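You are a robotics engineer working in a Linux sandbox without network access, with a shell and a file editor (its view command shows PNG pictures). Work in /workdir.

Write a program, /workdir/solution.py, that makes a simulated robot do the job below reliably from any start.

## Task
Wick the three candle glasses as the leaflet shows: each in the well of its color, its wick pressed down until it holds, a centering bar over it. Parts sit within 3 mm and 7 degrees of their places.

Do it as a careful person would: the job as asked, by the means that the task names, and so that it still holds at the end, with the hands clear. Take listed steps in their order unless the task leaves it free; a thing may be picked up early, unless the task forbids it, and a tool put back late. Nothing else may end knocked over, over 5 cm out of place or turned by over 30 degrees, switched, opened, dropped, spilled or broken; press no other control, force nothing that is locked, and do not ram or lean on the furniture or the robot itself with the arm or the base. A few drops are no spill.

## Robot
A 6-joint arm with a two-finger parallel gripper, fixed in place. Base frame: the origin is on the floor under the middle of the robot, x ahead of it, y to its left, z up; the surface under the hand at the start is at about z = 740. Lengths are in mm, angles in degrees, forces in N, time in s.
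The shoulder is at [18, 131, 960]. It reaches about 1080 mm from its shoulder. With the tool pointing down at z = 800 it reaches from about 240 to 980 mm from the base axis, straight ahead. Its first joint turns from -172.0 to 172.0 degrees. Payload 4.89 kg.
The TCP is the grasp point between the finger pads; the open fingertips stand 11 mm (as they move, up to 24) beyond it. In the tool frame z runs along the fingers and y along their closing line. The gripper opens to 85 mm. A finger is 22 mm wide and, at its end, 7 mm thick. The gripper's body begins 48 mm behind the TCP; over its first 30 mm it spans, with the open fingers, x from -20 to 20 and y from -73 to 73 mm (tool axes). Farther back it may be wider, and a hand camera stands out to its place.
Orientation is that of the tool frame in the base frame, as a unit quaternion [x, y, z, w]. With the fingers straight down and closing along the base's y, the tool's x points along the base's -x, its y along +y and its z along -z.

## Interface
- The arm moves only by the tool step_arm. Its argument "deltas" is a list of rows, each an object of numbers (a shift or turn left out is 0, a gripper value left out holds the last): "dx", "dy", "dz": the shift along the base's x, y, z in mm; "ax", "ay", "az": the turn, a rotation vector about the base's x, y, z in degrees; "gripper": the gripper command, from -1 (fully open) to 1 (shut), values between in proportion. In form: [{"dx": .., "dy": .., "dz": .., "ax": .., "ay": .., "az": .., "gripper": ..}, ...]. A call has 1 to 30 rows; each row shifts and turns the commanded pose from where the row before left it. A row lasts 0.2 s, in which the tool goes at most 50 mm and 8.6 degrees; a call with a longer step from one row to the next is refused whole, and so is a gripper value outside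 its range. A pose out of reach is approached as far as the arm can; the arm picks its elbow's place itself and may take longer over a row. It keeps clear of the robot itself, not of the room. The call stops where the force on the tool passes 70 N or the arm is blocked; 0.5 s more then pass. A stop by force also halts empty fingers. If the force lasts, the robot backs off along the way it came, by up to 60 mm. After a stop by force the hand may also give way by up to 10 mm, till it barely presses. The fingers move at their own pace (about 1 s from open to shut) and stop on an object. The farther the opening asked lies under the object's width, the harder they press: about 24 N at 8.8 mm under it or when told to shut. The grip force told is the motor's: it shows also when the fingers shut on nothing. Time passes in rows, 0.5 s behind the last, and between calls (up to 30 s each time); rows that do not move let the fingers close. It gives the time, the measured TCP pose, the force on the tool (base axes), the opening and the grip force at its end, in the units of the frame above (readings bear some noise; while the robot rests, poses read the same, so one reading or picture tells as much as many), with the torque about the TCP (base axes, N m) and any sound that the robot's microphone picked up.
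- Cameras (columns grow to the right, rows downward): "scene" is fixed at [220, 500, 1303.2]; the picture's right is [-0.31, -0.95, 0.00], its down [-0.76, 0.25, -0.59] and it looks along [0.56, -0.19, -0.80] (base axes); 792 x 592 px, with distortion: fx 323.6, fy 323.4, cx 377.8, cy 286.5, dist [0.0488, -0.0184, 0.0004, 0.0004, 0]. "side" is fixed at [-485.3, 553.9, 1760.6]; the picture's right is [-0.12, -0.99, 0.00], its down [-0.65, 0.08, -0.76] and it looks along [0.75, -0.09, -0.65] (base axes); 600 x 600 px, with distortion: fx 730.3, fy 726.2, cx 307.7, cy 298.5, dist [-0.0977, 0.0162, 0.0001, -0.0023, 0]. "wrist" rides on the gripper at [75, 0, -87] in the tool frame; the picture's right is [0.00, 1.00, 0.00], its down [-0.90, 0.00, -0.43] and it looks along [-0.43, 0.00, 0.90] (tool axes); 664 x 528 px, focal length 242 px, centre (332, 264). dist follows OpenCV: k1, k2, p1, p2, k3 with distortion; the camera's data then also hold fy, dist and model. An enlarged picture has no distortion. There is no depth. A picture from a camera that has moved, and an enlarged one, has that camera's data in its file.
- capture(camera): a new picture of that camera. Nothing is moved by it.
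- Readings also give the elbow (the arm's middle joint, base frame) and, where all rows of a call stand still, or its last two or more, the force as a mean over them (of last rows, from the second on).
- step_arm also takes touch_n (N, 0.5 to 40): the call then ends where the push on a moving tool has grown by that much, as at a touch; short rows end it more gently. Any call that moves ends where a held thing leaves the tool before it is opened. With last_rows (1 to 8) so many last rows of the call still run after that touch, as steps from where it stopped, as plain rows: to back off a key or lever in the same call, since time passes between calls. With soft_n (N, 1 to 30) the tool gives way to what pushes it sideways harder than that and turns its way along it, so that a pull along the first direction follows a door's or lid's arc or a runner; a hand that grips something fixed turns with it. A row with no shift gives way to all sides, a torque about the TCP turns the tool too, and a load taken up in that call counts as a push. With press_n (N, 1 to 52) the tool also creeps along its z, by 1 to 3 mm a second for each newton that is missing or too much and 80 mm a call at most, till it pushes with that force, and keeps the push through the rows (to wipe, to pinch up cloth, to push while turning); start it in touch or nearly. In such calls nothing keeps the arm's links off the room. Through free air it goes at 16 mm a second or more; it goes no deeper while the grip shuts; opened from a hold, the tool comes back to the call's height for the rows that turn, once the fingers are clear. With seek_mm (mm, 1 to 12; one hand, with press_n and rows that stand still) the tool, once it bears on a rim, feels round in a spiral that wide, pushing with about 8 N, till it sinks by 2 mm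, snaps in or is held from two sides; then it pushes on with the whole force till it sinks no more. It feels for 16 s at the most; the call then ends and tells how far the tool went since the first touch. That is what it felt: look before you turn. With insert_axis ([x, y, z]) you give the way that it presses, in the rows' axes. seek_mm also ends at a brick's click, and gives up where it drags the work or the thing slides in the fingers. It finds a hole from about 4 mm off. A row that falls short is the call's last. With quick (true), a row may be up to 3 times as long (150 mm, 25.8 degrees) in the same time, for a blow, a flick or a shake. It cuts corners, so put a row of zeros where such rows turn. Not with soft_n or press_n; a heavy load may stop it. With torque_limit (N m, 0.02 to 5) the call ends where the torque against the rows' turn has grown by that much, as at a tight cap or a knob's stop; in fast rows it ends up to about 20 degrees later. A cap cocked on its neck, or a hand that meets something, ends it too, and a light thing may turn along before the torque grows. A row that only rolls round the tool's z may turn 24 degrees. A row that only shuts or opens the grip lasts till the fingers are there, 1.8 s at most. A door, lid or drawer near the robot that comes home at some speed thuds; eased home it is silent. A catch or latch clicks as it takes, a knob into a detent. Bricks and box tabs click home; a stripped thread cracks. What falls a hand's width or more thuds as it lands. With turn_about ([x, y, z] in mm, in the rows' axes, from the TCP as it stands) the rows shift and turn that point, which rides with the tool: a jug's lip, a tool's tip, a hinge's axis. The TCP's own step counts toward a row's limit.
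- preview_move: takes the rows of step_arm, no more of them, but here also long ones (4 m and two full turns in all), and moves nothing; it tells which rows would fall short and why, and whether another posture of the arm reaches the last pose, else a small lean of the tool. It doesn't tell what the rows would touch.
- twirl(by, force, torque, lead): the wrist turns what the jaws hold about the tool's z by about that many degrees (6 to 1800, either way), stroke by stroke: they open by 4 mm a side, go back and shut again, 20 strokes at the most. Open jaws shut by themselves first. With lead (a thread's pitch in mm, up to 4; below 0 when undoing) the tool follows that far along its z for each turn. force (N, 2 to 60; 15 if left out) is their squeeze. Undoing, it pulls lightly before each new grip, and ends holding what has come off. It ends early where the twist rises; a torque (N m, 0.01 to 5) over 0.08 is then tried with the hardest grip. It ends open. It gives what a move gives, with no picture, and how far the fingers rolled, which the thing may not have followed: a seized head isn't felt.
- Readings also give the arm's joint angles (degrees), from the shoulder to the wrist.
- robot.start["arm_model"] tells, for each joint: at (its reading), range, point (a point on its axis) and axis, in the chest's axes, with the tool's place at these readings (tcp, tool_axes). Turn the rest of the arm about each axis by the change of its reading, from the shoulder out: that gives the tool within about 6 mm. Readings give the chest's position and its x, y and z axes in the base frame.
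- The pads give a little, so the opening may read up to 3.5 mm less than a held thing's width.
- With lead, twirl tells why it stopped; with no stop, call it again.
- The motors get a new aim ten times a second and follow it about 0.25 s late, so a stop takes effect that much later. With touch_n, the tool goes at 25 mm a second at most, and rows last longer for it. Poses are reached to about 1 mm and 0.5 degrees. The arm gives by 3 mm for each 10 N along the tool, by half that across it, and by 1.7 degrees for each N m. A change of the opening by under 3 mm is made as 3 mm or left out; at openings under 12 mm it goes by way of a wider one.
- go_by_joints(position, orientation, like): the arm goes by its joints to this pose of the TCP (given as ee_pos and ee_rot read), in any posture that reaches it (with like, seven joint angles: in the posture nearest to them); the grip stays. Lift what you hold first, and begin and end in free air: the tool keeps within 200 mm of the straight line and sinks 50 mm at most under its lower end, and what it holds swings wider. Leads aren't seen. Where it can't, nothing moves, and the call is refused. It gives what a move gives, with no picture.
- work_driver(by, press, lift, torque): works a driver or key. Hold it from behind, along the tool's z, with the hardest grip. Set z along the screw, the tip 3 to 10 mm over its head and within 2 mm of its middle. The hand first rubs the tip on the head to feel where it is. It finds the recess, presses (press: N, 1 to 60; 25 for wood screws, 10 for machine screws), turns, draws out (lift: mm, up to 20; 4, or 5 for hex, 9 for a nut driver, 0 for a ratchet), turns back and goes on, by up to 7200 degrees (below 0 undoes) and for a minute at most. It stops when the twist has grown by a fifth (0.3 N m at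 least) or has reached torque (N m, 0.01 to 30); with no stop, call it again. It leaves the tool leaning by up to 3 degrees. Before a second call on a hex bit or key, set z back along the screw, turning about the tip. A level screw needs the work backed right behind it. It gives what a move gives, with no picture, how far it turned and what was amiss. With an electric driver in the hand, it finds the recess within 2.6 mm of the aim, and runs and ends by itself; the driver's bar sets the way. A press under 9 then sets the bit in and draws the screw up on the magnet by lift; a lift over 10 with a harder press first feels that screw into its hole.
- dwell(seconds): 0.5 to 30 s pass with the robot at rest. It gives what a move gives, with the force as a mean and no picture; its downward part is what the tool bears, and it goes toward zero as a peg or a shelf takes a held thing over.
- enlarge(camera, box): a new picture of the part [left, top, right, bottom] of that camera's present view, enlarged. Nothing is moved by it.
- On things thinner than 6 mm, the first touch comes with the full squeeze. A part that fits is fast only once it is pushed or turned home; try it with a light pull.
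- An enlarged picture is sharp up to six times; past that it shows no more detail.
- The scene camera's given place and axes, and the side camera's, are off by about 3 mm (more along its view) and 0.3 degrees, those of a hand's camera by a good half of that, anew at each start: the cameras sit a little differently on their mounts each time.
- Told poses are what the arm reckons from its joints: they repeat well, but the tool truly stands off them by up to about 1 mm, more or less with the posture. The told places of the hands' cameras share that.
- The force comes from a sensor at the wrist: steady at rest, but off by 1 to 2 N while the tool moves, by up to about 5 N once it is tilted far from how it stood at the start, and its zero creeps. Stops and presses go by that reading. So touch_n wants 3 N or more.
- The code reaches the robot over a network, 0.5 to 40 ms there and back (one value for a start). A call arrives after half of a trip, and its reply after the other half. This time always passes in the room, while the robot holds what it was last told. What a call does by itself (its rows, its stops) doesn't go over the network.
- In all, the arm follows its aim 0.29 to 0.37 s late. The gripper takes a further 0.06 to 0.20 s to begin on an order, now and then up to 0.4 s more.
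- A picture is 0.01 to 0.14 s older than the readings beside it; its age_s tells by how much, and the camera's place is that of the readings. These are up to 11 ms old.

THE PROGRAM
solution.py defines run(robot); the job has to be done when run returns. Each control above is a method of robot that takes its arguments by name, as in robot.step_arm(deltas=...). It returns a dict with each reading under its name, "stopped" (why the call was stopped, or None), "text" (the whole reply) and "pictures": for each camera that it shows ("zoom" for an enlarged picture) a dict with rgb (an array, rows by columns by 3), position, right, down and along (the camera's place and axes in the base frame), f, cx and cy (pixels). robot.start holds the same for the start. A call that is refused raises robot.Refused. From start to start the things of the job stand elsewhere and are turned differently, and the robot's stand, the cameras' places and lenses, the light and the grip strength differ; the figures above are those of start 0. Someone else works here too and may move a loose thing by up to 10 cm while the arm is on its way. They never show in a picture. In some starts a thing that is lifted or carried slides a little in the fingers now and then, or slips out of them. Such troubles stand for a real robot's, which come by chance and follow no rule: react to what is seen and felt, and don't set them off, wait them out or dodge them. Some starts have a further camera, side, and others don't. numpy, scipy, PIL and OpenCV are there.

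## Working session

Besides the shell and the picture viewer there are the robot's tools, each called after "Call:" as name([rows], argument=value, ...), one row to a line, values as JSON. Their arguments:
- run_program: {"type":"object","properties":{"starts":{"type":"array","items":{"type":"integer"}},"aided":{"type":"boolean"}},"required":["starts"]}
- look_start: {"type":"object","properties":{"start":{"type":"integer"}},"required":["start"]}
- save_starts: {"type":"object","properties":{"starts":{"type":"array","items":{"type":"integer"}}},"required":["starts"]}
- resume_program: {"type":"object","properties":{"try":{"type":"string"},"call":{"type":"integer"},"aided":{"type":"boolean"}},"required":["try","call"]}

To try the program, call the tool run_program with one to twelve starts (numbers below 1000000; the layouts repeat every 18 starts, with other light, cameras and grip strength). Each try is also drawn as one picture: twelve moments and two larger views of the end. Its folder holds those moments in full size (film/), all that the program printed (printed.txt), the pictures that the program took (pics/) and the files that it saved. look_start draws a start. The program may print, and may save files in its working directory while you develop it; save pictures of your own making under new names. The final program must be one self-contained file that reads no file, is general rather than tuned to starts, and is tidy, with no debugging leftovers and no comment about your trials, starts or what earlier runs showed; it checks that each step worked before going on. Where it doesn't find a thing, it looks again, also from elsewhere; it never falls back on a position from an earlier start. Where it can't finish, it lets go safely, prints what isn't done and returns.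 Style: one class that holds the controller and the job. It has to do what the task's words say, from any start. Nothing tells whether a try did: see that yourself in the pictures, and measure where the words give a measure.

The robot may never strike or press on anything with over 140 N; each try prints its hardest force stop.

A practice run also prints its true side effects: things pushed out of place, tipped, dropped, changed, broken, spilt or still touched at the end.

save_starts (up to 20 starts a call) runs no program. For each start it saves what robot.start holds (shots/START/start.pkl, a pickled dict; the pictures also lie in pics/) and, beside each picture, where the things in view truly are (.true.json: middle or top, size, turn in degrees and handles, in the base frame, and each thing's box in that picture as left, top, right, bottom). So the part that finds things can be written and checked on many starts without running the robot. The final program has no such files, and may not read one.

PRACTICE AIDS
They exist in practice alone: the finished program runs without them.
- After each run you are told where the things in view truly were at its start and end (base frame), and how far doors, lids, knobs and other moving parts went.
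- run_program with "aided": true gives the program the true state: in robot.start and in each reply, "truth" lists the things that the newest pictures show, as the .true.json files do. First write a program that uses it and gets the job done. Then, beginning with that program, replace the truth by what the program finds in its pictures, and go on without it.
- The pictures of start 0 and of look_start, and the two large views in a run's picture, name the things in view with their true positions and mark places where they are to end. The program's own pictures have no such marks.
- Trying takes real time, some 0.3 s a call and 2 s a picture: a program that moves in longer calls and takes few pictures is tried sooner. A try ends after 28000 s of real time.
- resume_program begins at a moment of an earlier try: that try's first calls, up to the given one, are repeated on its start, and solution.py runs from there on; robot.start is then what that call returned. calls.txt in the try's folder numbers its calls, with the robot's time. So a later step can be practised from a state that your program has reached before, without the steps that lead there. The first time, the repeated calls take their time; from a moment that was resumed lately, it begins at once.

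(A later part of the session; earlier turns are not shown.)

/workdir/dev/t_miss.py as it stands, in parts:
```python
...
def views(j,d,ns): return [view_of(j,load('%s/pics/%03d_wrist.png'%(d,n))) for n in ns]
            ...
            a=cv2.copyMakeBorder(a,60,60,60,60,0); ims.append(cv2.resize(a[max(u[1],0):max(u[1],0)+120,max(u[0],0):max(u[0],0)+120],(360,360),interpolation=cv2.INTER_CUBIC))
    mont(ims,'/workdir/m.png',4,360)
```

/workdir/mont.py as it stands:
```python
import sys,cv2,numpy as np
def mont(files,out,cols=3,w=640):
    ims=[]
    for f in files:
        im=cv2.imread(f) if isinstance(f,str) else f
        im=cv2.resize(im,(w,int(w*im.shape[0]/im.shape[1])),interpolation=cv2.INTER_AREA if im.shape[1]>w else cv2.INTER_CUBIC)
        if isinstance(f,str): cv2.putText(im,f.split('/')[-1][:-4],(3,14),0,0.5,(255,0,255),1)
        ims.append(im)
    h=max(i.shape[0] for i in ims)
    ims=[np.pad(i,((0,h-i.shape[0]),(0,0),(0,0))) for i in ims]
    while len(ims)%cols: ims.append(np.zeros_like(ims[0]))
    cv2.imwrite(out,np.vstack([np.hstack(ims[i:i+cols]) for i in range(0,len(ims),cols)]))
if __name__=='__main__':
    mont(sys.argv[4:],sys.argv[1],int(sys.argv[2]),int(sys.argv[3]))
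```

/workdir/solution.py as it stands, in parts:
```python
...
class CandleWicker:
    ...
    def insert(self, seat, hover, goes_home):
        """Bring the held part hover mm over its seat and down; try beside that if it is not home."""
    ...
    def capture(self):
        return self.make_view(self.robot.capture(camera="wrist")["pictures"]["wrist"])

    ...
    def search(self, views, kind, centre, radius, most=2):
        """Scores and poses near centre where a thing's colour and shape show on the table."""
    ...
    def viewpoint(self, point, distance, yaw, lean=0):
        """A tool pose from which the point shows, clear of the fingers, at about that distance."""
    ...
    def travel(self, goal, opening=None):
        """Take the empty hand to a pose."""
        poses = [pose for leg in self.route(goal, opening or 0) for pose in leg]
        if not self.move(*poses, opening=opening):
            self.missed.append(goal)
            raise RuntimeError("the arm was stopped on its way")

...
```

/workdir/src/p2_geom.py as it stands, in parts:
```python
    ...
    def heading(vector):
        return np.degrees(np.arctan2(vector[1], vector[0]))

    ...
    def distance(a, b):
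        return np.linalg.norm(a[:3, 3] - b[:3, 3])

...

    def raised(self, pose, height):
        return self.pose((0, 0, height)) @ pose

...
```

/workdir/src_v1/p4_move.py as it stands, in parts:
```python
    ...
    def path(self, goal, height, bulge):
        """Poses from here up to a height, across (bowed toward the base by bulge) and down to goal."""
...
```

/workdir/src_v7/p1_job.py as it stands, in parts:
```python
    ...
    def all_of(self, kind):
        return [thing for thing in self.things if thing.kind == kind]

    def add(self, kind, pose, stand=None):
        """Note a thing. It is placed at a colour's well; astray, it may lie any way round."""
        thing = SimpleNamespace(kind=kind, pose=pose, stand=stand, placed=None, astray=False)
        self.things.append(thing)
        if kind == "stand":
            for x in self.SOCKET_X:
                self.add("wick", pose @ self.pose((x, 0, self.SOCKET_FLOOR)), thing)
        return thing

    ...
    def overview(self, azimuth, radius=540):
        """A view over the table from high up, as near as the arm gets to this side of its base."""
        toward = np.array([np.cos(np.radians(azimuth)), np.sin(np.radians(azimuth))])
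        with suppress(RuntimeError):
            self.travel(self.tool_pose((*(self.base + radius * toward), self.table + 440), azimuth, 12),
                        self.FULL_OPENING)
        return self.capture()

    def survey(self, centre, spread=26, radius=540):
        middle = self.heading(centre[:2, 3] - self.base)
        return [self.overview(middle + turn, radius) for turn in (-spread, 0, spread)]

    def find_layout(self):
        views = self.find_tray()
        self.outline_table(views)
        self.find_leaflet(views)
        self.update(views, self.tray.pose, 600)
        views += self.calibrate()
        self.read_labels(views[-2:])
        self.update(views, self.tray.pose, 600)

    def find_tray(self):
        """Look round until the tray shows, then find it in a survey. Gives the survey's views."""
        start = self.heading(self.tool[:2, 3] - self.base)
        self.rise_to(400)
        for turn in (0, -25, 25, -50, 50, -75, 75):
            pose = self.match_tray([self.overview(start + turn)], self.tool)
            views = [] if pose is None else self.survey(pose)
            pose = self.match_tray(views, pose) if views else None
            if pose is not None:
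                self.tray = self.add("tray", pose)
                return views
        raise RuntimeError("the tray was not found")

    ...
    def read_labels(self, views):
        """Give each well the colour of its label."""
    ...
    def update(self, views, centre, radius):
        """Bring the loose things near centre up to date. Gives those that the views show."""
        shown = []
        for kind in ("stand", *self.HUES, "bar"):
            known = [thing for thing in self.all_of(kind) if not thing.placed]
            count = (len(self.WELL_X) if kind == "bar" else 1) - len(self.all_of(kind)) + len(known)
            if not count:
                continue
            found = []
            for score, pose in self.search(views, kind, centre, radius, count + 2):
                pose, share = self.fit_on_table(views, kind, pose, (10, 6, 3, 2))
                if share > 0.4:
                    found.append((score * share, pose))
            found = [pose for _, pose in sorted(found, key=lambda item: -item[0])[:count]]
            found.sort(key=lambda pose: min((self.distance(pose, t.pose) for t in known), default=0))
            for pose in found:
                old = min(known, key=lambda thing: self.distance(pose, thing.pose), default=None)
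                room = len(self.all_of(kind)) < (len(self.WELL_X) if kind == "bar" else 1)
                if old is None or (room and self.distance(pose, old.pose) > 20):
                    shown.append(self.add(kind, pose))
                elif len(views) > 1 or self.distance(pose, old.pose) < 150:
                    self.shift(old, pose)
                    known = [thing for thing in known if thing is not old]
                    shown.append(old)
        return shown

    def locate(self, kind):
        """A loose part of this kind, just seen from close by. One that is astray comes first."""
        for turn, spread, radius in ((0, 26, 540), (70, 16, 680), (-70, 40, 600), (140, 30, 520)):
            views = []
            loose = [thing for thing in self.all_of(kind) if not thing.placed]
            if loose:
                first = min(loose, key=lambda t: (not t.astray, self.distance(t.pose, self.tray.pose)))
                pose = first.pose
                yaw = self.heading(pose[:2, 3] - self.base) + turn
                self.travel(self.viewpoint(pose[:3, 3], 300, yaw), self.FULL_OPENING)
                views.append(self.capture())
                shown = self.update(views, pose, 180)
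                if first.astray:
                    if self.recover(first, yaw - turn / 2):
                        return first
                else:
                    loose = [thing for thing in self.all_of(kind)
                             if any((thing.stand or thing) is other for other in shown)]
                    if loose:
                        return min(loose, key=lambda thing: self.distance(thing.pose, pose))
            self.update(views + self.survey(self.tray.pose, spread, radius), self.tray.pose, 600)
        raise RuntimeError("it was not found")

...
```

```bash
cd /workdir && cp -r src src_v8 && python3 - <<'E'
def sub(f,a,b):
    s=open(f).read(); assert s.count(a)==1,(f,a,s.count(a)); open(f,'w').write(s.replace(a,b))
J='src/p1_job.py'
sub(J,'''    def add(self, kind, pose, stand=None):''','''    def missing(self, kind):
        """How many loose things of this kind have not been seen yet."""
        return (len(self.WELL_X) if kind == "bar" else 1) - len(self.all_of(kind))

    def add(self, kind, pose, stand=None):''')
sub(J,'''    def survey(self, centre, spread=26, radius=540):
        middle = self.heading(centre[:2, 3] - self.base)
        return [self.overview(middle + turn, radius) for turn in (-spread, 0, spread)]
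''','''    def survey(self, centre, spread=26, radius=540):
        return [self.overview(self.bearing(centre) + turn, radius) for turn in (-spread, 0, spread)]

    def look_at(self, pose, yaw):
        self.travel(self.viewpoint(pose[:3, 3], 300, yaw), self.FULL_OPENING)
        return self.capture()
''')
sub(J,'''        self.read_labels(views[-2:])
        self.update(views, self.tray.pose, 600)
''','''        self.read_labels(views[-2:])
        self.take_stock(views)
''')
sub(J,'start = self.heading(self.tool[:2, 3] - self.base)','start = self.bearing(self.tool)')
sub(J,'count = (len(self.WELL_X) if kind == "bar" else 1) - len(self.all_of(kind)) + len(known)','count = self.missing(kind) + len(known)')
sub(J,'''                room = len(self.all_of(kind)) < (len(self.WELL_X) if kind == "bar" else 1)
                if old is None or (room and self.distance(pose, old.pose) > 20):''','''                if old is None or (self.missing(kind) and self.distance(pose, old.pose) > 20):''')
sub(J,'''    def locate(self, kind):''','''    def take_stock(self, views):
        """Update all loose things. Where a missing one's colour shows, look closely from the sides."""
        self.update(views, self.tray.pose, 600)
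        for kind in filter(self.missing, ("stand", *self.HUES, "bar")):
            for (_, pose), turn in product(self.search(views, kind, self.tray.pose, 600, 3), (70, -70)):
                known = any(self.distance(pose, thing.pose) < 20 for thing in self.all_of(kind))
                if self.missing(kind) and not known:
                    with suppress(RuntimeError):
                        self.update([self.look_at(pose, self.bearing(pose) + turn)], pose, 180)

    def locate(self, kind):''')
sub(J,'''                yaw = self.heading(pose[:2, 3] - self.base) + turn
                self.travel(self.viewpoint(pose[:3, 3], 300, yaw), self.FULL_OPENING)
                views.append(self.capture())
''','''                yaw = self.bearing(pose) + turn
                views.append(self.look_at(pose, yaw))
''')
sub(J,'self.update(views + self.survey(self.tray.pose, spread, radius), self.tray.pose, 600)','self.take_stock(views + self.survey(self.tray.pose, spread, radius))')
sub('src/p2_geom.py','''    def raised(self, pose, height):''','''    def bearing(self, pose):
        """The direction in which a pose lies from the arm's base."""
        return self.heading(pose[:2, 3] - self.base)

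    def raised(self, pose, height):''')
E
./mk.sh final && diff final_v3.py solution.py; awk 'length>112' solution.py | wc -l; md5sum solution.py
```

```text
263a264,267
>     def missing(self, kind):
>         """How many loose things of this kind have not been seen yet."""
>         return (len(self.WELL_X) if kind == "bar" else 1) - len(self.all_of(kind))
> 
294,295c298,302
<         middle = self.heading(centre[:2, 3] - self.base)
<         return [self.overview(middle + turn, radius) for turn in (-spread, 0, spread)]
---
>         return [self.overview(self.bearing(centre) + turn, radius) for turn in (-spread, 0, spread)]
> 
>     def look_at(self, pose, yaw):
>         self.travel(self.viewpoint(pose[:3, 3], 300, yaw), self.FULL_OPENING)
>         return self.capture()
304c311
<         self.update(views, self.tray.pose, 600)
---
>         self.take_stock(views)
308c315
<         start = self.heading(self.tool[:2, 3] - self.base)
---
>         start = self.bearing(self.tool)
383c390
<             count = (len(self.WELL_X) if kind == "bar" else 1) - len(self.all_of(kind)) + len(known)
---
>             count = self.missing(kind) + len(known)
395,396c402
<                 room = len(self.all_of(kind)) < (len(self.WELL_X) if kind == "bar" else 1)
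<                 if old is None or (room and self.distance(pose, old.pose) > 20):
---
>                 if old is None or (self.missing(kind) and self.distance(pose, old.pose) > 20):
403a410,419
>     def take_stock(self, views):
>         """Update all loose things. Where a missing one's colour shows, look closely from the sides."""
>         self.update(views, self.tray.pose, 600)
>         for kind in filter(self.missing, ("stand", *self.HUES, "bar")):
>             for (_, pose), turn in product(self.search(views, kind, self.tray.pose, 600, 3), (70, -70)):
>                 known = any(self.distance(pose, thing.pose) < 20 for thing in self.all_of(kind))
>                 if self.missing(kind) and not known:
>                     with suppress(RuntimeError):
>                         self.update([self.look_at(pose, self.bearing(pose) + turn)], pose, 180)
> 
412,414c428,429
<                 yaw = self.heading(pose[:2, 3] - self.base) + turn
<                 self.travel(self.viewpoint(pose[:3, 3], 300, yaw), self.FULL_OPENING)
<                 views.append(self.capture())
---
>                 yaw = self.bearing(pose) + turn
>                 views.append(self.look_at(pose, yaw))
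424c439
<             self.update(views + self.survey(self.tray.pose, spread, radius), self.tray.pose, 600)
---
>             self.take_stock(views + self.survey(self.tray.pose, spread, radius))
489a505,508
> 
>     def bearing(self, pose):
>         """The direction in which a pose lies from the arm's base."""
>         return self.heading(pose[:2, 3] - self.base)
0
da2eaf30fe334e52787353d1c8332cc1  solution.py
```

Call:
run_program(starts=[3016,3022,3010], aided=false)

```text
start 3016: the program ran to its end; ended at 749 s after 448 calls; force stops 0; side effects: none; picture: runs/044_start3016/film.png
truly, at the start (base frame, mm): yellow candle glass middle [516.0, 832.0, 773.0], turned 137.0 degrees; green candle glass middle [372.0, 506.0, 773.0], turned -164.0 degrees; blue candle glass middle [321.0, 806.0, 773.0], turned -110.0 degrees; centering bar middle [489.0, 535.0, 747.0], turned 31.0 degrees; centering bar middle [566.0, 439.0, 747.0], turned -114.0 degrees; centering bar middle [652.0, 351.0, 747.0], turned -35.0 degrees; candle wick middle [714.0, 465.0, 801.0], turned -55.0 degrees; candle wick middle [748.0, 416.0, 801.0], turned -55.0 degrees; candle wick middle [783.0, 367.0, 801.0], turned -55.0 degrees
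truly, at the end (base frame, mm): yellow candle glass middle [481.0, 764.0, 781.0], turned 123.0 degrees; green candle glass middle [551.0, 694.0, 781.0], turned -168.0 degrees; blue candle glass middle [622.0, 623.0, 781.0], turned -116.0 degrees; centering bar middle [480.0, 765.0, 817.0], turned -45.0 degrees; centering bar middle [551.0, 694.0, 817.0], turned -45.0 degrees; centering bar middle [622.0, 623.0, 817.0], turned -45.0 degrees; candle wick middle [481.0, 764.0, 810.0], turned -21.0 degrees; candle wick middle [551.0, 694.0, 810.0], turned -27.0 degrees; candle wick middle [622.0, 623.0, 810.0], turned -34.0 degrees; wicking leaflet middle [713.0, 873.0, 873.0], turned -42.0 degrees; wick stand middle [748.0, 416.0, 749.0], turned -55.0 degrees
All three glasses are wicked.

start 3022: the program ran to its end; ended at 802 s after 464 calls; force stops 0; side effects: none; picture: runs/044_start3022/film.png
truly, at the start (base frame, mm): yellow candle glass middle [474.0, 641.0, 773.0], turned 34.0 degrees; green candle glass middle [566.0, 800.0, 773.0], turned 105.0 degrees; blue candle glass middle [435.0, 730.0, 773.0], turned 69.0 degrees; centering bar middle [661.0, 450.0, 747.0], turned -20.0 degrees; centering bar middle [607.0, 347.0, 747.0], turned 69.0 degrees; centering bar middle [741.0, 262.0, 747.0], turned -147.0 degrees; candle wick middle [814.0, 434.0, 801.0], turned -54.0 degrees; candle wick middle [849.0, 385.0, 801.0], turned -54.0 degrees; candle wick middle [884.0, 337.0, 801.0], turned -54.0 degrees
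truly, at the end (base frame, mm): yellow candle glass middle [586.0, 658.0, 781.0], turned 27.0 degrees; green candle glass middle [657.0, 587.0, 781.0], turned 68.0 degrees; blue candle glass middle [729.0, 517.0, 781.0], turned 20.0 degrees; centering bar middle [586.0, 658.0, 817.0], turned -44.0 degrees; centering bar middle [658.0, 587.0, 817.0], turned 135.0 degrees; centering bar middle [729.0, 517.0, 817.0], turned 135.0 degrees; candle wick middle [586.0, 658.0, 810.0], turned -30.0 degrees; candle wick middle [657.0, 587.0, 810.0], turned -33.0 degrees; candle wick middle [729.0, 517.0, 810.0], turned -42.0 degrees; wicking leaflet middle [891.0, 668.0, 873.0], turned -33.0 degrees; wick stand middle [849.0, 385.0, 749.0], turned -54.0 degrees
blue bar: the fingers met something
All three glasses are wicked.

start 3010: the program ran to its end; ended at 721 s after 420 calls; force stops 0; side effects: none; picture: runs/044_start3010/film.png
truly, at the start (base frame, mm): yellow candle glass middle [417.0, 653.0, 773.0], turned -169.0 degrees; green candle glass middle [342.0, 718.0, 773.0], turned 130.0 degrees; blue candle glass middle [169.0, 653.0, 773.0], turned 171.0 degrees; centering bar middle [320.0, 419.0, 747.0], turned -154.0 degrees; centering bar middle [242.0, 363.0, 747.0], turned 118.0 degrees; centering bar middle [737.0, 505.0, 747.0], turned 112.0 degrees; candle wick middle [527.0, 381.0, 801.0], turned -56.0 degrees; candle wick middle [561.0, 331.0, 801.0], turned -56.0 degrees; candle wick middle [595.0, 281.0, 801.0], turned -56.0 degrees; wick stand middle [561.0, 331.0, 749.0], turned -56.0 degrees
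truly, at the end (base frame, mm): yellow candle glass middle [339.0, 622.0, 781.0], turned -149.0 degrees; green candle glass middle [411.0, 552.0, 781.0], turned 159.0 degrees; blue candle glass middle [481.0, 481.0, 781.0], turned 122.0 degrees; centering bar middle [339.0, 623.0, 817.0], turned 135.0 degrees; centering bar middle [410.0, 552.0, 817.0], turned 134.0 degrees; centering bar middle [481.0, 481.0, 817.0], turned 135.0 degrees; candle wick middle [339.0, 622.0, 810.0], turned -10.0 degrees; candle wick middle [411.0, 552.0, 810.0], turned -21.0 degrees; candle wick middle [481.0, 481.0, 810.0], turned -33.0 degrees; wick stand middle [561.0, 331.0, 749.0], turned -56.0 degrees; wicking leaflet middle [573.0, 755.0, 873.0], turned -43.0 degrees
yellow glass: it is not where it was
All three glasses are wicked.
```

```bash
cd /workdir && md5sum solution.py && for d in runs/044_*; do echo "$d: $(head -n 50 $d/calls.txt | grep -v step_arm | awk '{printf "%s:%s:%s ", $1,$2,substr($4,1,3)}')"; done; echo; tail -n 85 runs/044_start3022/calls.txt | grep -v step_arm | awk '{printf "%s:%s:%s ", $1,$2,substr($4,1,3)}'; echo; python3 - <<'E'
import sys,glob,json,cv2,numpy as np
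sys.path.insert(0,'/workdir')
from mont import mont
fs=sorted(glob.glob('/workdir/runs/044_start3022/pics/*.png'),key=lambda f:int(f.split('/')[-1].split('_')[0]))[-36:]
ims=[]
for f in fs:
    im=cv2.imread(f); h,w=im.shape[:2]; s=min(528/h,664/w); im=cv2.resize(im,None,fx=s,fy=s); c=np.zeros((528,664,3),np.uint8); c[:im.shape[0],:im.shape[1]]=im[:528,:664]
    cv2.putText(c,f.split('/')[-1][:-4],(10,50),0,1.6,(255,0,255),4); ims.append(c)
mont(ims,'/workdir/m.png',6,300)
E
```

```text
da2eaf30fe334e52787353d1c8332cc1  solution.py
runs/044_start3010: 3:4.7:cap 5:8.6:cap 7:11.1:cap 9:13.6:cap 11:26.0:enl 13:31.2:enl 14:31.2:cap 16:34.4:enl 18:37.5:enl 19:37.5:cap 21:43.2:enl 24:58.4:cap 26:61.9:enl 30:67.4:cap 32:70.7:enl 41:83.1:enl 43:86.6:enl 45:89.8:enl 47:93.3:enl 49:96.8:enl 
runs/044_start3016: 3:4.0:cap 5:8.0:cap 7:10.5:cap 9:12.9:cap 11:25.8:enl 13:30.9:enl 14:30.9:cap 16:34.0:enl 18:37.1:enl 19:37.1:cap 21:42.7:enl 24:57.7:cap 26:60.7:enl 35:73.5:enl 37:76.9:enl 39:80.3:enl 41:83.1:enl 
runs/044_start3022: 3:5.0:cap 5:9.1:cap 7:11.5:cap 9:14.0:cap 11:27.4:enl 13:32.5:enl 14:32.5:cap 16:35.6:enl 18:38.7:enl 19:38.7:cap 21:44.3:enl 24:61.7:cap 26:67.6:cap 28:70.5:enl 37:82.9:enl 39:86.2:enl 41:89.4:enl 43:92.8:enl 45:96.2:enl 47:98.3:enl 

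380:646.4:enl 382:648.3:enl 391:663.3:enl 394:671.3:cap 396:674.3:enl 403:684.5:cap 405:691.7:enl 407:695.4:enl 409:699.1:enl 412:715.3:enl 414:719.0:enl 416:722.7:enl 418:730.4:enl 428:743.3:enl 430:747.4:enl 432:750.8:enl 434:754.1:enl 436:757.4:enl 438:760.7:enl 440:764.1:enl 442:767.4:enl 444:770.8:enl 446:773.6:enl 448:775.5:enl 457:790.7:enl 459:797.0:enl 461:798.7:enl 463:800.5:enl 
```

View /workdir/m.png

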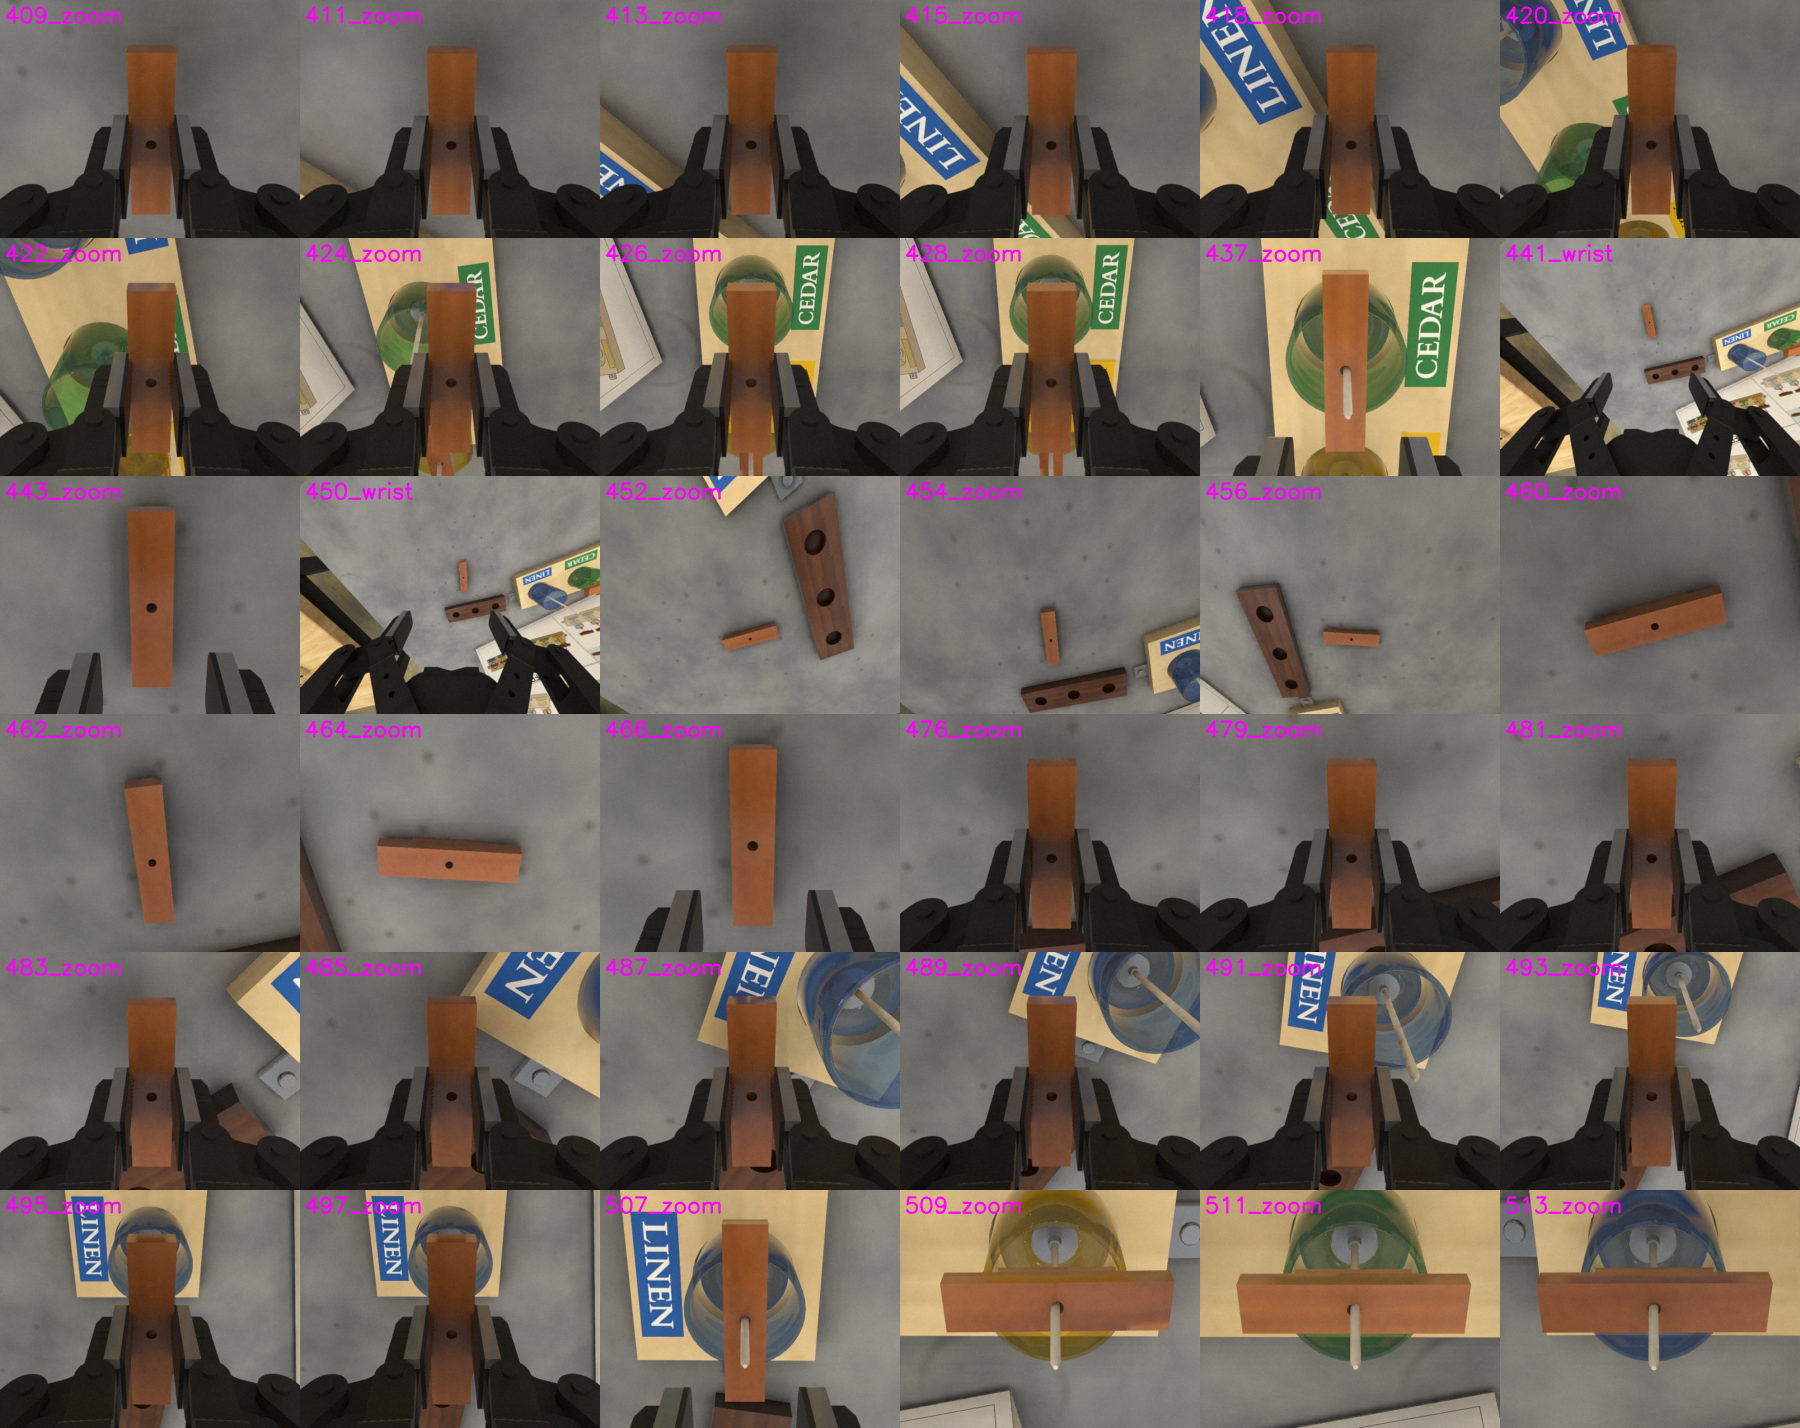

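```bash
cd /workdir && cp solution.py final_v4.py && ls runs | grep -c 'start40[0-9][0-9]$'; ls shots | grep -c '^40[0-9][0-9]$'; python3 -c "print(4014%18, 4031%18)"
```

```text
0
0
0 17
```

Call:
run_program(starts=[4014,4015,4016,4017,4018,4019,4020,4021], aided=false)

```text
start 4014: the program ran to its end; ended at 693 s after 410 calls; force stops 0; side effects: none; picture: runs/045_start4014/film.png
truly, at the start (base frame, mm): yellow candle glass middle [329.0, 716.0, 773.0], turned 140.0 degrees; green candle glass middle [611.0, 672.0, 773.0], turned -148.0 degrees; blue candle glass middle [546.0, 777.0, 773.0], turned -178.0 degrees; centering bar middle [421.0, 625.0, 747.0], turned -30.0 degrees; centering bar middle [531.0, 289.0, 747.0], turned -51.0 degrees; centering bar middle [927.0, 460.0, 747.0], turned -167.0 degrees; candle wick middle [777.0, 408.0, 801.0], turned -73.0 degrees; candle wick middle [795.0, 351.0, 801.0], turned -73.0 degrees; candle wick middle [813.0, 294.0, 801.0], turned -73.0 degrees
truly, at the end (base frame, mm): yellow candle glass middle [516.0, 658.0, 781.0], turned 111.0 degrees; green candle glass middle [587.0, 586.0, 781.0], turned -176.0 degrees; blue candle glass middle [657.0, 516.0, 781.0], turned 148.0 degrees; centering bar middle [516.0, 657.0, 817.0], turned -45.0 degrees; centering bar middle [587.0, 587.0, 817.0], turned -45.0 degrees; centering bar middle [657.0, 516.0, 817.0], turned 135.0 degrees; candle wick middle [516.0, 658.0, 810.0], turned -45.0 degrees; candle wick middle [587.0, 586.0, 810.0], turned -52.0 degrees; candle wick middle [657.0, 516.0, 810.0], turned -33.0 degrees; wicking leaflet middle [793.0, 770.0, 873.0], turned -46.0 degrees; wick stand middle [795.0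, 351.0, 749.0], turned -73.0 degrees
All three glasses are wicked.

start 4015: the program ran to its end; ended at 729 s after 420 calls; force stops 0; side effects: none; picture: runs/045_start4015/film.png
truly, at the start (base frame, mm): yellow candle glass middle [337.0, 737.0, 773.0], turned -48.0 degrees; green candle glass middle [401.0, 849.0, 773.0], turned -152.0 degrees; blue candle glass middle [581.0, 635.0, 773.0], turned 145.0 degrees; centering bar middle [604.0, 287.0, 747.0], turned 135.0 degrees; centering bar middle [453.0, 480.0, 747.0], turned 109.0 degrees; centering bar middle [725.0, 513.0, 747.0], turned 150.0 degrees; candle wick middle [775.0, 382.0, 801.0], turned -45.0 degrees; candle wick middle [817.0, 340.0, 801.0], turned -45.0 degrees; candle wick middle [860.0, 298.0, 801.0], turned -45.0 degrees
truly, at the end (base frame, mm): yellow candle glass middle [481.0, 622.0, 781.0], turned -67.0 degrees; green candle glass middle [551.0, 551.0, 781.0], turned -137.0 degrees; blue candle glass middle [622.0, 481.0, 781.0], turned 117.0 degrees; centering bar middle [622.0, 480.0, 817.0], turned 135.0 degrees; centering bar middle [481.0, 622.0, 817.0], turned 135.0 degrees; centering bar middle [551.0, 552.0, 817.0], turned 136.0 degrees; candle wick middle [481.0, 622.0, 810.0], turned -22.0 degrees; candle wick middle [551.0, 551.0, 810.0], turned -36.0 degrees; candle wick middle [622.0, 481.0, 810.0], turned -38.0 degrees; wicking leaflet middle [771.0, 715.0, 873.0], turned -45.0 degrees; wick stand middle [817.0, 340.0, 749.0], turned -45.0 degrees
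All three glasses are wicked.

start 4016: the program ran to its end; ended at 781 s after 450 calls; force stops 0; side effects: none; picture: runs/045_start4016/film.png
truly, at the start (base frame, mm): yellow candle glass middle [666.0, 612.0, 773.0], turned 122.0 degrees; green candle glass middle [418.0, 626.0, 773.0], turned -93.0 degrees; blue candle glass middle [363.0, 726.0, 773.0], turned 92.0 degrees; centering bar middle [637.0, 389.0, 747.0], turned -33.0 degrees; centering bar middle [796.0, 150.0, 747.0], turned -119.0 degrees; centering bar middle [910.0, 525.0, 747.0], turned 35.0 degrees; candle wick middle [794.0, 394.0, 801.0], turned -42.0 degrees; candle wick middle [839.0, 354.0, 801.0], turned -42.0 degrees; candle wick middle [883.0, 314.0, 801.0], turned -42.0 degrees
truly, at the end (base frame, mm): yellow candle glass middle [552.0, 623.0, 781.0], turned 135.0 degrees; green candle glass middle [622.0, 552.0, 781.0], turned -124.0 degrees; blue candle glass middle [693.0, 481.0, 781.0], turned 40.0 degrees; centering bar middle [551.0, 623.0, 817.0], turned -44.0 degrees; centering bar middle [693.0, 482.0, 817.0], turned 135.0 degrees; centering bar middle [622.0, 552.0, 817.0], turned -44.0 degrees; candle wick middle [552.0, 623.0, 810.0], turned -28.0 degrees; candle wick middle [622.0, 552.0, 810.0], turned -30.0 degrees; candle wick middle [693.0, 481.0, 810.0], turned -31.0 degrees; wick stand middle [839.0, 354.0, 749.0], turned -42.0 degrees; wicking leaflet middle [777.0, 742.0, 873.0], turned -44.0 degrees
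All three glasses are wicked.

start 4017: the program ran to its end; ended at 708 s after 408 calls; force stops 0; side effects: none; picture: runs/045_start4017/film.png
truly, at the start (base frame, mm): yellow candle glass middle [403.0, 639.0, 773.0], turned 138.0 degrees; green candle glass middle [372.0, 448.0, 773.0], turned 134.0 degrees; blue candle glass middle [262.0, 613.0, 773.0], turned -3.0 degrees; centering bar middle [475.0, 328.0, 747.0], turned 16.0 degrees; centering bar middle [404.0, 203.0, 747.0], turned 29.0 degrees; centering bar middle [633.0, 153.0, 747.0], turned 141.0 degrees; candle wick middle [639.0, 267.0, 801.0], turned -32.0 degrees; candle wick middle [691.0, 236.0, 801.0], turned -32.0 degrees; candle wick middle [742.0, 204.0, 801.0], turned -32.0 degrees; wicking leaflet middle [712.0, 526.0, 873.0], turned -49.0 degrees
truly, at the end (base frame, mm): yellow candle glass middle [445.0, 516.0, 781.0], turned 94.0 degrees; green candle glass middle [516.0, 446.0, 781.0], turned 124.0 degrees; blue candle glass middle [587.0, 375.0, 781.0], turned -71.0 degrees; centering bar middle [446.0, 516.0, 817.0], turned -45.0 degrees; centering bar middle [517.0, 446.0, 817.0], turned -45.0 degrees; centering bar middle [588.0, 375.0, 817.0], turned 134.0 degrees; candle wick middle [445.0, 516.0, 810.0], turned 18.0 degrees; candle wick middle [516.0, 446.0, 810.0], turned 7.0 degrees; candle wick middle [587.0, 375.0, 810.0], turned -2.0 degrees; wicking leaflet middle [712.0, 526.0, 873.0], turned -49.0 degrees; wick stand middle [691.0, 236.0, 749.0], turned -32.0 degrees
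All three glasses are wicked.

start 4018: the program ran to its end; ended at 714 s after 416 calls; force stops 0; side effects: none; picture: runs/045_start4018/film.png
truly, at the start (base frame, mm): yellow candle glass middle [417.0, 653.0, 773.0], turned -169.0 degrees; green candle glass middle [342.0, 718.0, 773.0], turned 130.0 degrees; blue candle glass middle [169.0, 653.0, 773.0], turned 171.0 degrees; centering bar middle [320.0, 419.0, 747.0], turned -154.0 degrees; centering bar middle [242.0, 363.0, 747.0], turned 118.0 degrees; centering bar middle [737.0, 505.0, 747.0], turned 112.0 degrees; candle wick middle [527.0, 381.0, 801.0], turned -56.0 degrees; candle wick middle [561.0, 331.0, 801.0], turned -56.0 degrees; candle wick middle [595.0, 281.0, 801.0], turned -56.0 degrees
truly, at the end (base frame, mm): yellow candle glass middle [339.0, 622.0, 781.0], turned -160.0 degrees; green candle glass middle [411.0, 551.0, 781.0], turned 159.0 degrees; blue candle glass middle [482.0, 481.0, 781.0], turned 178.0 degrees; centering bar middle [340.0, 622.0, 817.0], turned 135.0 degrees; centering bar middle [410.0, 552.0, 817.0], turned 135.0 degrees; centering bar middle [482.0, 481.0, 817.0], turned 135.0 degrees; candle wick middle [339.0, 622.0, 810.0], turned -12.0 degrees; candle wick middle [411.0, 551.0, 810.0], turned -26.0 degrees; candle wick middle [482.0, 481.0, 810.0], turned -34.0 degrees; wick stand middle [561.0, 331.0, 749.0], turned -56.0 degrees; wicking leaflet middle [573.0, 755.0, 873.0], turned -43.0 degrees
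All three glasses are wicked.

start 4019: the program ran to its end; ended at 756 s after 431 calls; force stops 0; side effects: none; picture: runs/045_start4019/film.png
truly, at the start (base frame, mm): yellow candle glass middle [579.0, 656.0, 773.0], turned -130.0 degrees; green candle glass middle [394.0, 732.0, 773.0], turned -101.0 degrees; blue candle glass middle [349.0, 604.0, 773.0], turned 98.0 degrees; centering bar middle [423.0, 420.0, 747.0], turned 43.0 degrees; centering bar middle [545.0, 283.0, 747.0], turned -48.0 degrees; centering bar middle [701.0, 252.0, 747.0], turned 81.0 degrees; candle wick middle [765.0, 395.0, 801.0], turned -35.0 degrees; candle wick middle [814.0, 361.0, 801.0], turned -35.0 degrees; candle wick middle [863.0, 326.0, 801.0], turned -35.0 degrees
truly, at the end (base frame, mm): yellow candle glass middle [481.0, 623.0, 781.0], turned -120.0 degrees; green candle glass middle [551.0, 552.0, 781.0], turned -140.0 degrees; blue candle glass middle [622.0, 481.0, 781.0], turned 99.0 degrees; centering bar middle [480.0, 622.0, 817.0], turned -46.0 degrees; centering bar middle [551.0, 552.0, 817.0], turned -46.0 degrees; centering bar middle [622.0, 481.0, 817.0], turned 134.0 degrees; candle wick middle [481.0, 623.0, 810.0], turned -23.0 degrees; candle wick middle [551.0, 552.0, 810.0], turned -32.0 degrees; candle wick middle [622.0, 481.0, 810.0], turned -24.0 degrees; wicking leaflet middle [730.0, 725.0, 873.0], turned -42.0 degrees; wick stand middle [814.0, 361.0, 749.0], turned -35.0 degrees
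All three glasses are wicked.

start 4020: the program ran to its end; ended at 716 s after 410 calls; force stops 0; side effects: none; picture: runs/045_start4020/film.png
truly, at the start (base frame, mm): yellow candle glass middle [298.0, 900.0, 773.0], turned 18.0 degrees; green candle glass middle [521.0, 641.0, 773.0], turned -135.0 degrees; blue candle glass middle [383.0, 732.0, 773.0], turned -77.0 degrees; centering bar middle [358.0, 538.0, 747.0], turned 112.0 degrees; centering bar middle [786.0, 313.0, 747.0], turned -20.0 degrees; centering bar middle [384.0, 352.0, 747.0], turned -13.0 degrees; candle wick middle [672.0, 512.0, 801.0], turned -66.0 degrees; candle wick middle [697.0, 457.0, 801.0], turned -66.0 degrees; candle wick middle [721.0, 402.0, 801.0], turned -66.0 degrees
truly, at the end (base frame, mm): yellow candle glass middle [446.0, 587.0, 781.0], turned -12.0 degrees; green candle glass middle [516.0, 516.0, 781.0], turned -169.0 degrees; blue candle glass middle [587.0, 446.0, 781.0], turned -125.0 degrees; centering bar middle [446.0, 587.0, 817.0], turned 135.0 degrees; centering bar middle [587.0, 445.0, 817.0], turned -45.0 degrees; centering bar middle [517.0, 517.0, 817.0], turned -45.0 degrees; candle wick middle [446.0, 587.0, 810.0], turned -68.0 degrees; candle wick middle [516.0, 516.0, 810.0], turned -52.0 degrees; candle wick middle [587.0, 446.0, 810.0], turned -65.0 degrees; wick stand middle [697.0, 457.0, 749.0], turned -66.0 degrees; wicking leaflet middle [699.0, 704.0, 873.0], turned -45.0 degrees
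All three glasses are wicked.

start 4021: the program ran to its end; ended at 843 s after 479 calls; force stops 0; side effects: none; picture: runs/045_start4021/film.png
truly, at the start (base frame, mm): yellow candle glass middle [311.0, 892.0, 773.0], turned -140.0 degrees; green candle glass middle [364.0, 544.0, 773.0], turned -99.0 degrees; blue candle glass middle [321.0, 638.0, 773.0], turned 53.0 degrees; centering bar middle [402.0, 428.0, 747.0], turned 67.0 degrees; centering bar middle [805.0, 324.0, 747.0], turned 46.0 degrees; centering bar middle [531.0, 398.0, 747.0], turned 143.0 degrees; candle wick middle [788.0, 463.0, 801.0], turned -41.0 degrees; candle wick middle [833.0, 424.0, 801.0], turned -41.0 degrees; candle wick middle [878.0, 385.0, 801.0], turned -41.0 degrees
truly, at the end (base frame, mm): yellow candle glass middle [481.0, 622.0, 781.0], turned 175.0 degrees; green candle glass middle [551.0, 551.0, 781.0], turned -142.0 degrees; blue candle glass middle [623.0, 480.0, 781.0], turned -3.0 degrees; centering bar middle [552.0, 551.0, 817.0], turned 136.0 degrees; centering bar middle [623.0, 481.0, 817.0], turned -45.0 degrees; centering bar middle [480.0, 623.0, 817.0], turned 135.0 degrees; candle wick middle [481.0, 622.0, 810.0], turned -24.0 degrees; candle wick middle [551.0, 551.0, 810.0], turned -31.0 degrees; candle wick middle [623.0, 480.0, 810.0], turned -35.0 degrees; wicking leaflet middle [594.0, 714.0, 873.0], turned -45.0 degrees; wick stand middle [833.0, 424.0, 749.0], turned -41.0 degrees
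green bar: the fingers did not close on it
All three glasses are wicked.
```

```bash
cd /workdir && md5sum solution.py final_v4.py && ls runs | tail -12
```

```text
da2eaf30fe334e52787353d1c8332cc1  solution.py
da2eaf30fe334e52787353d1c8332cc1  final_v4.py
043_start3023
044_start3010
044_start3016
044_start3022
045_start4014
045_start4015
045_start4016
045_start4017
045_start4018
045_start4019
045_start4020
045_start4021
```

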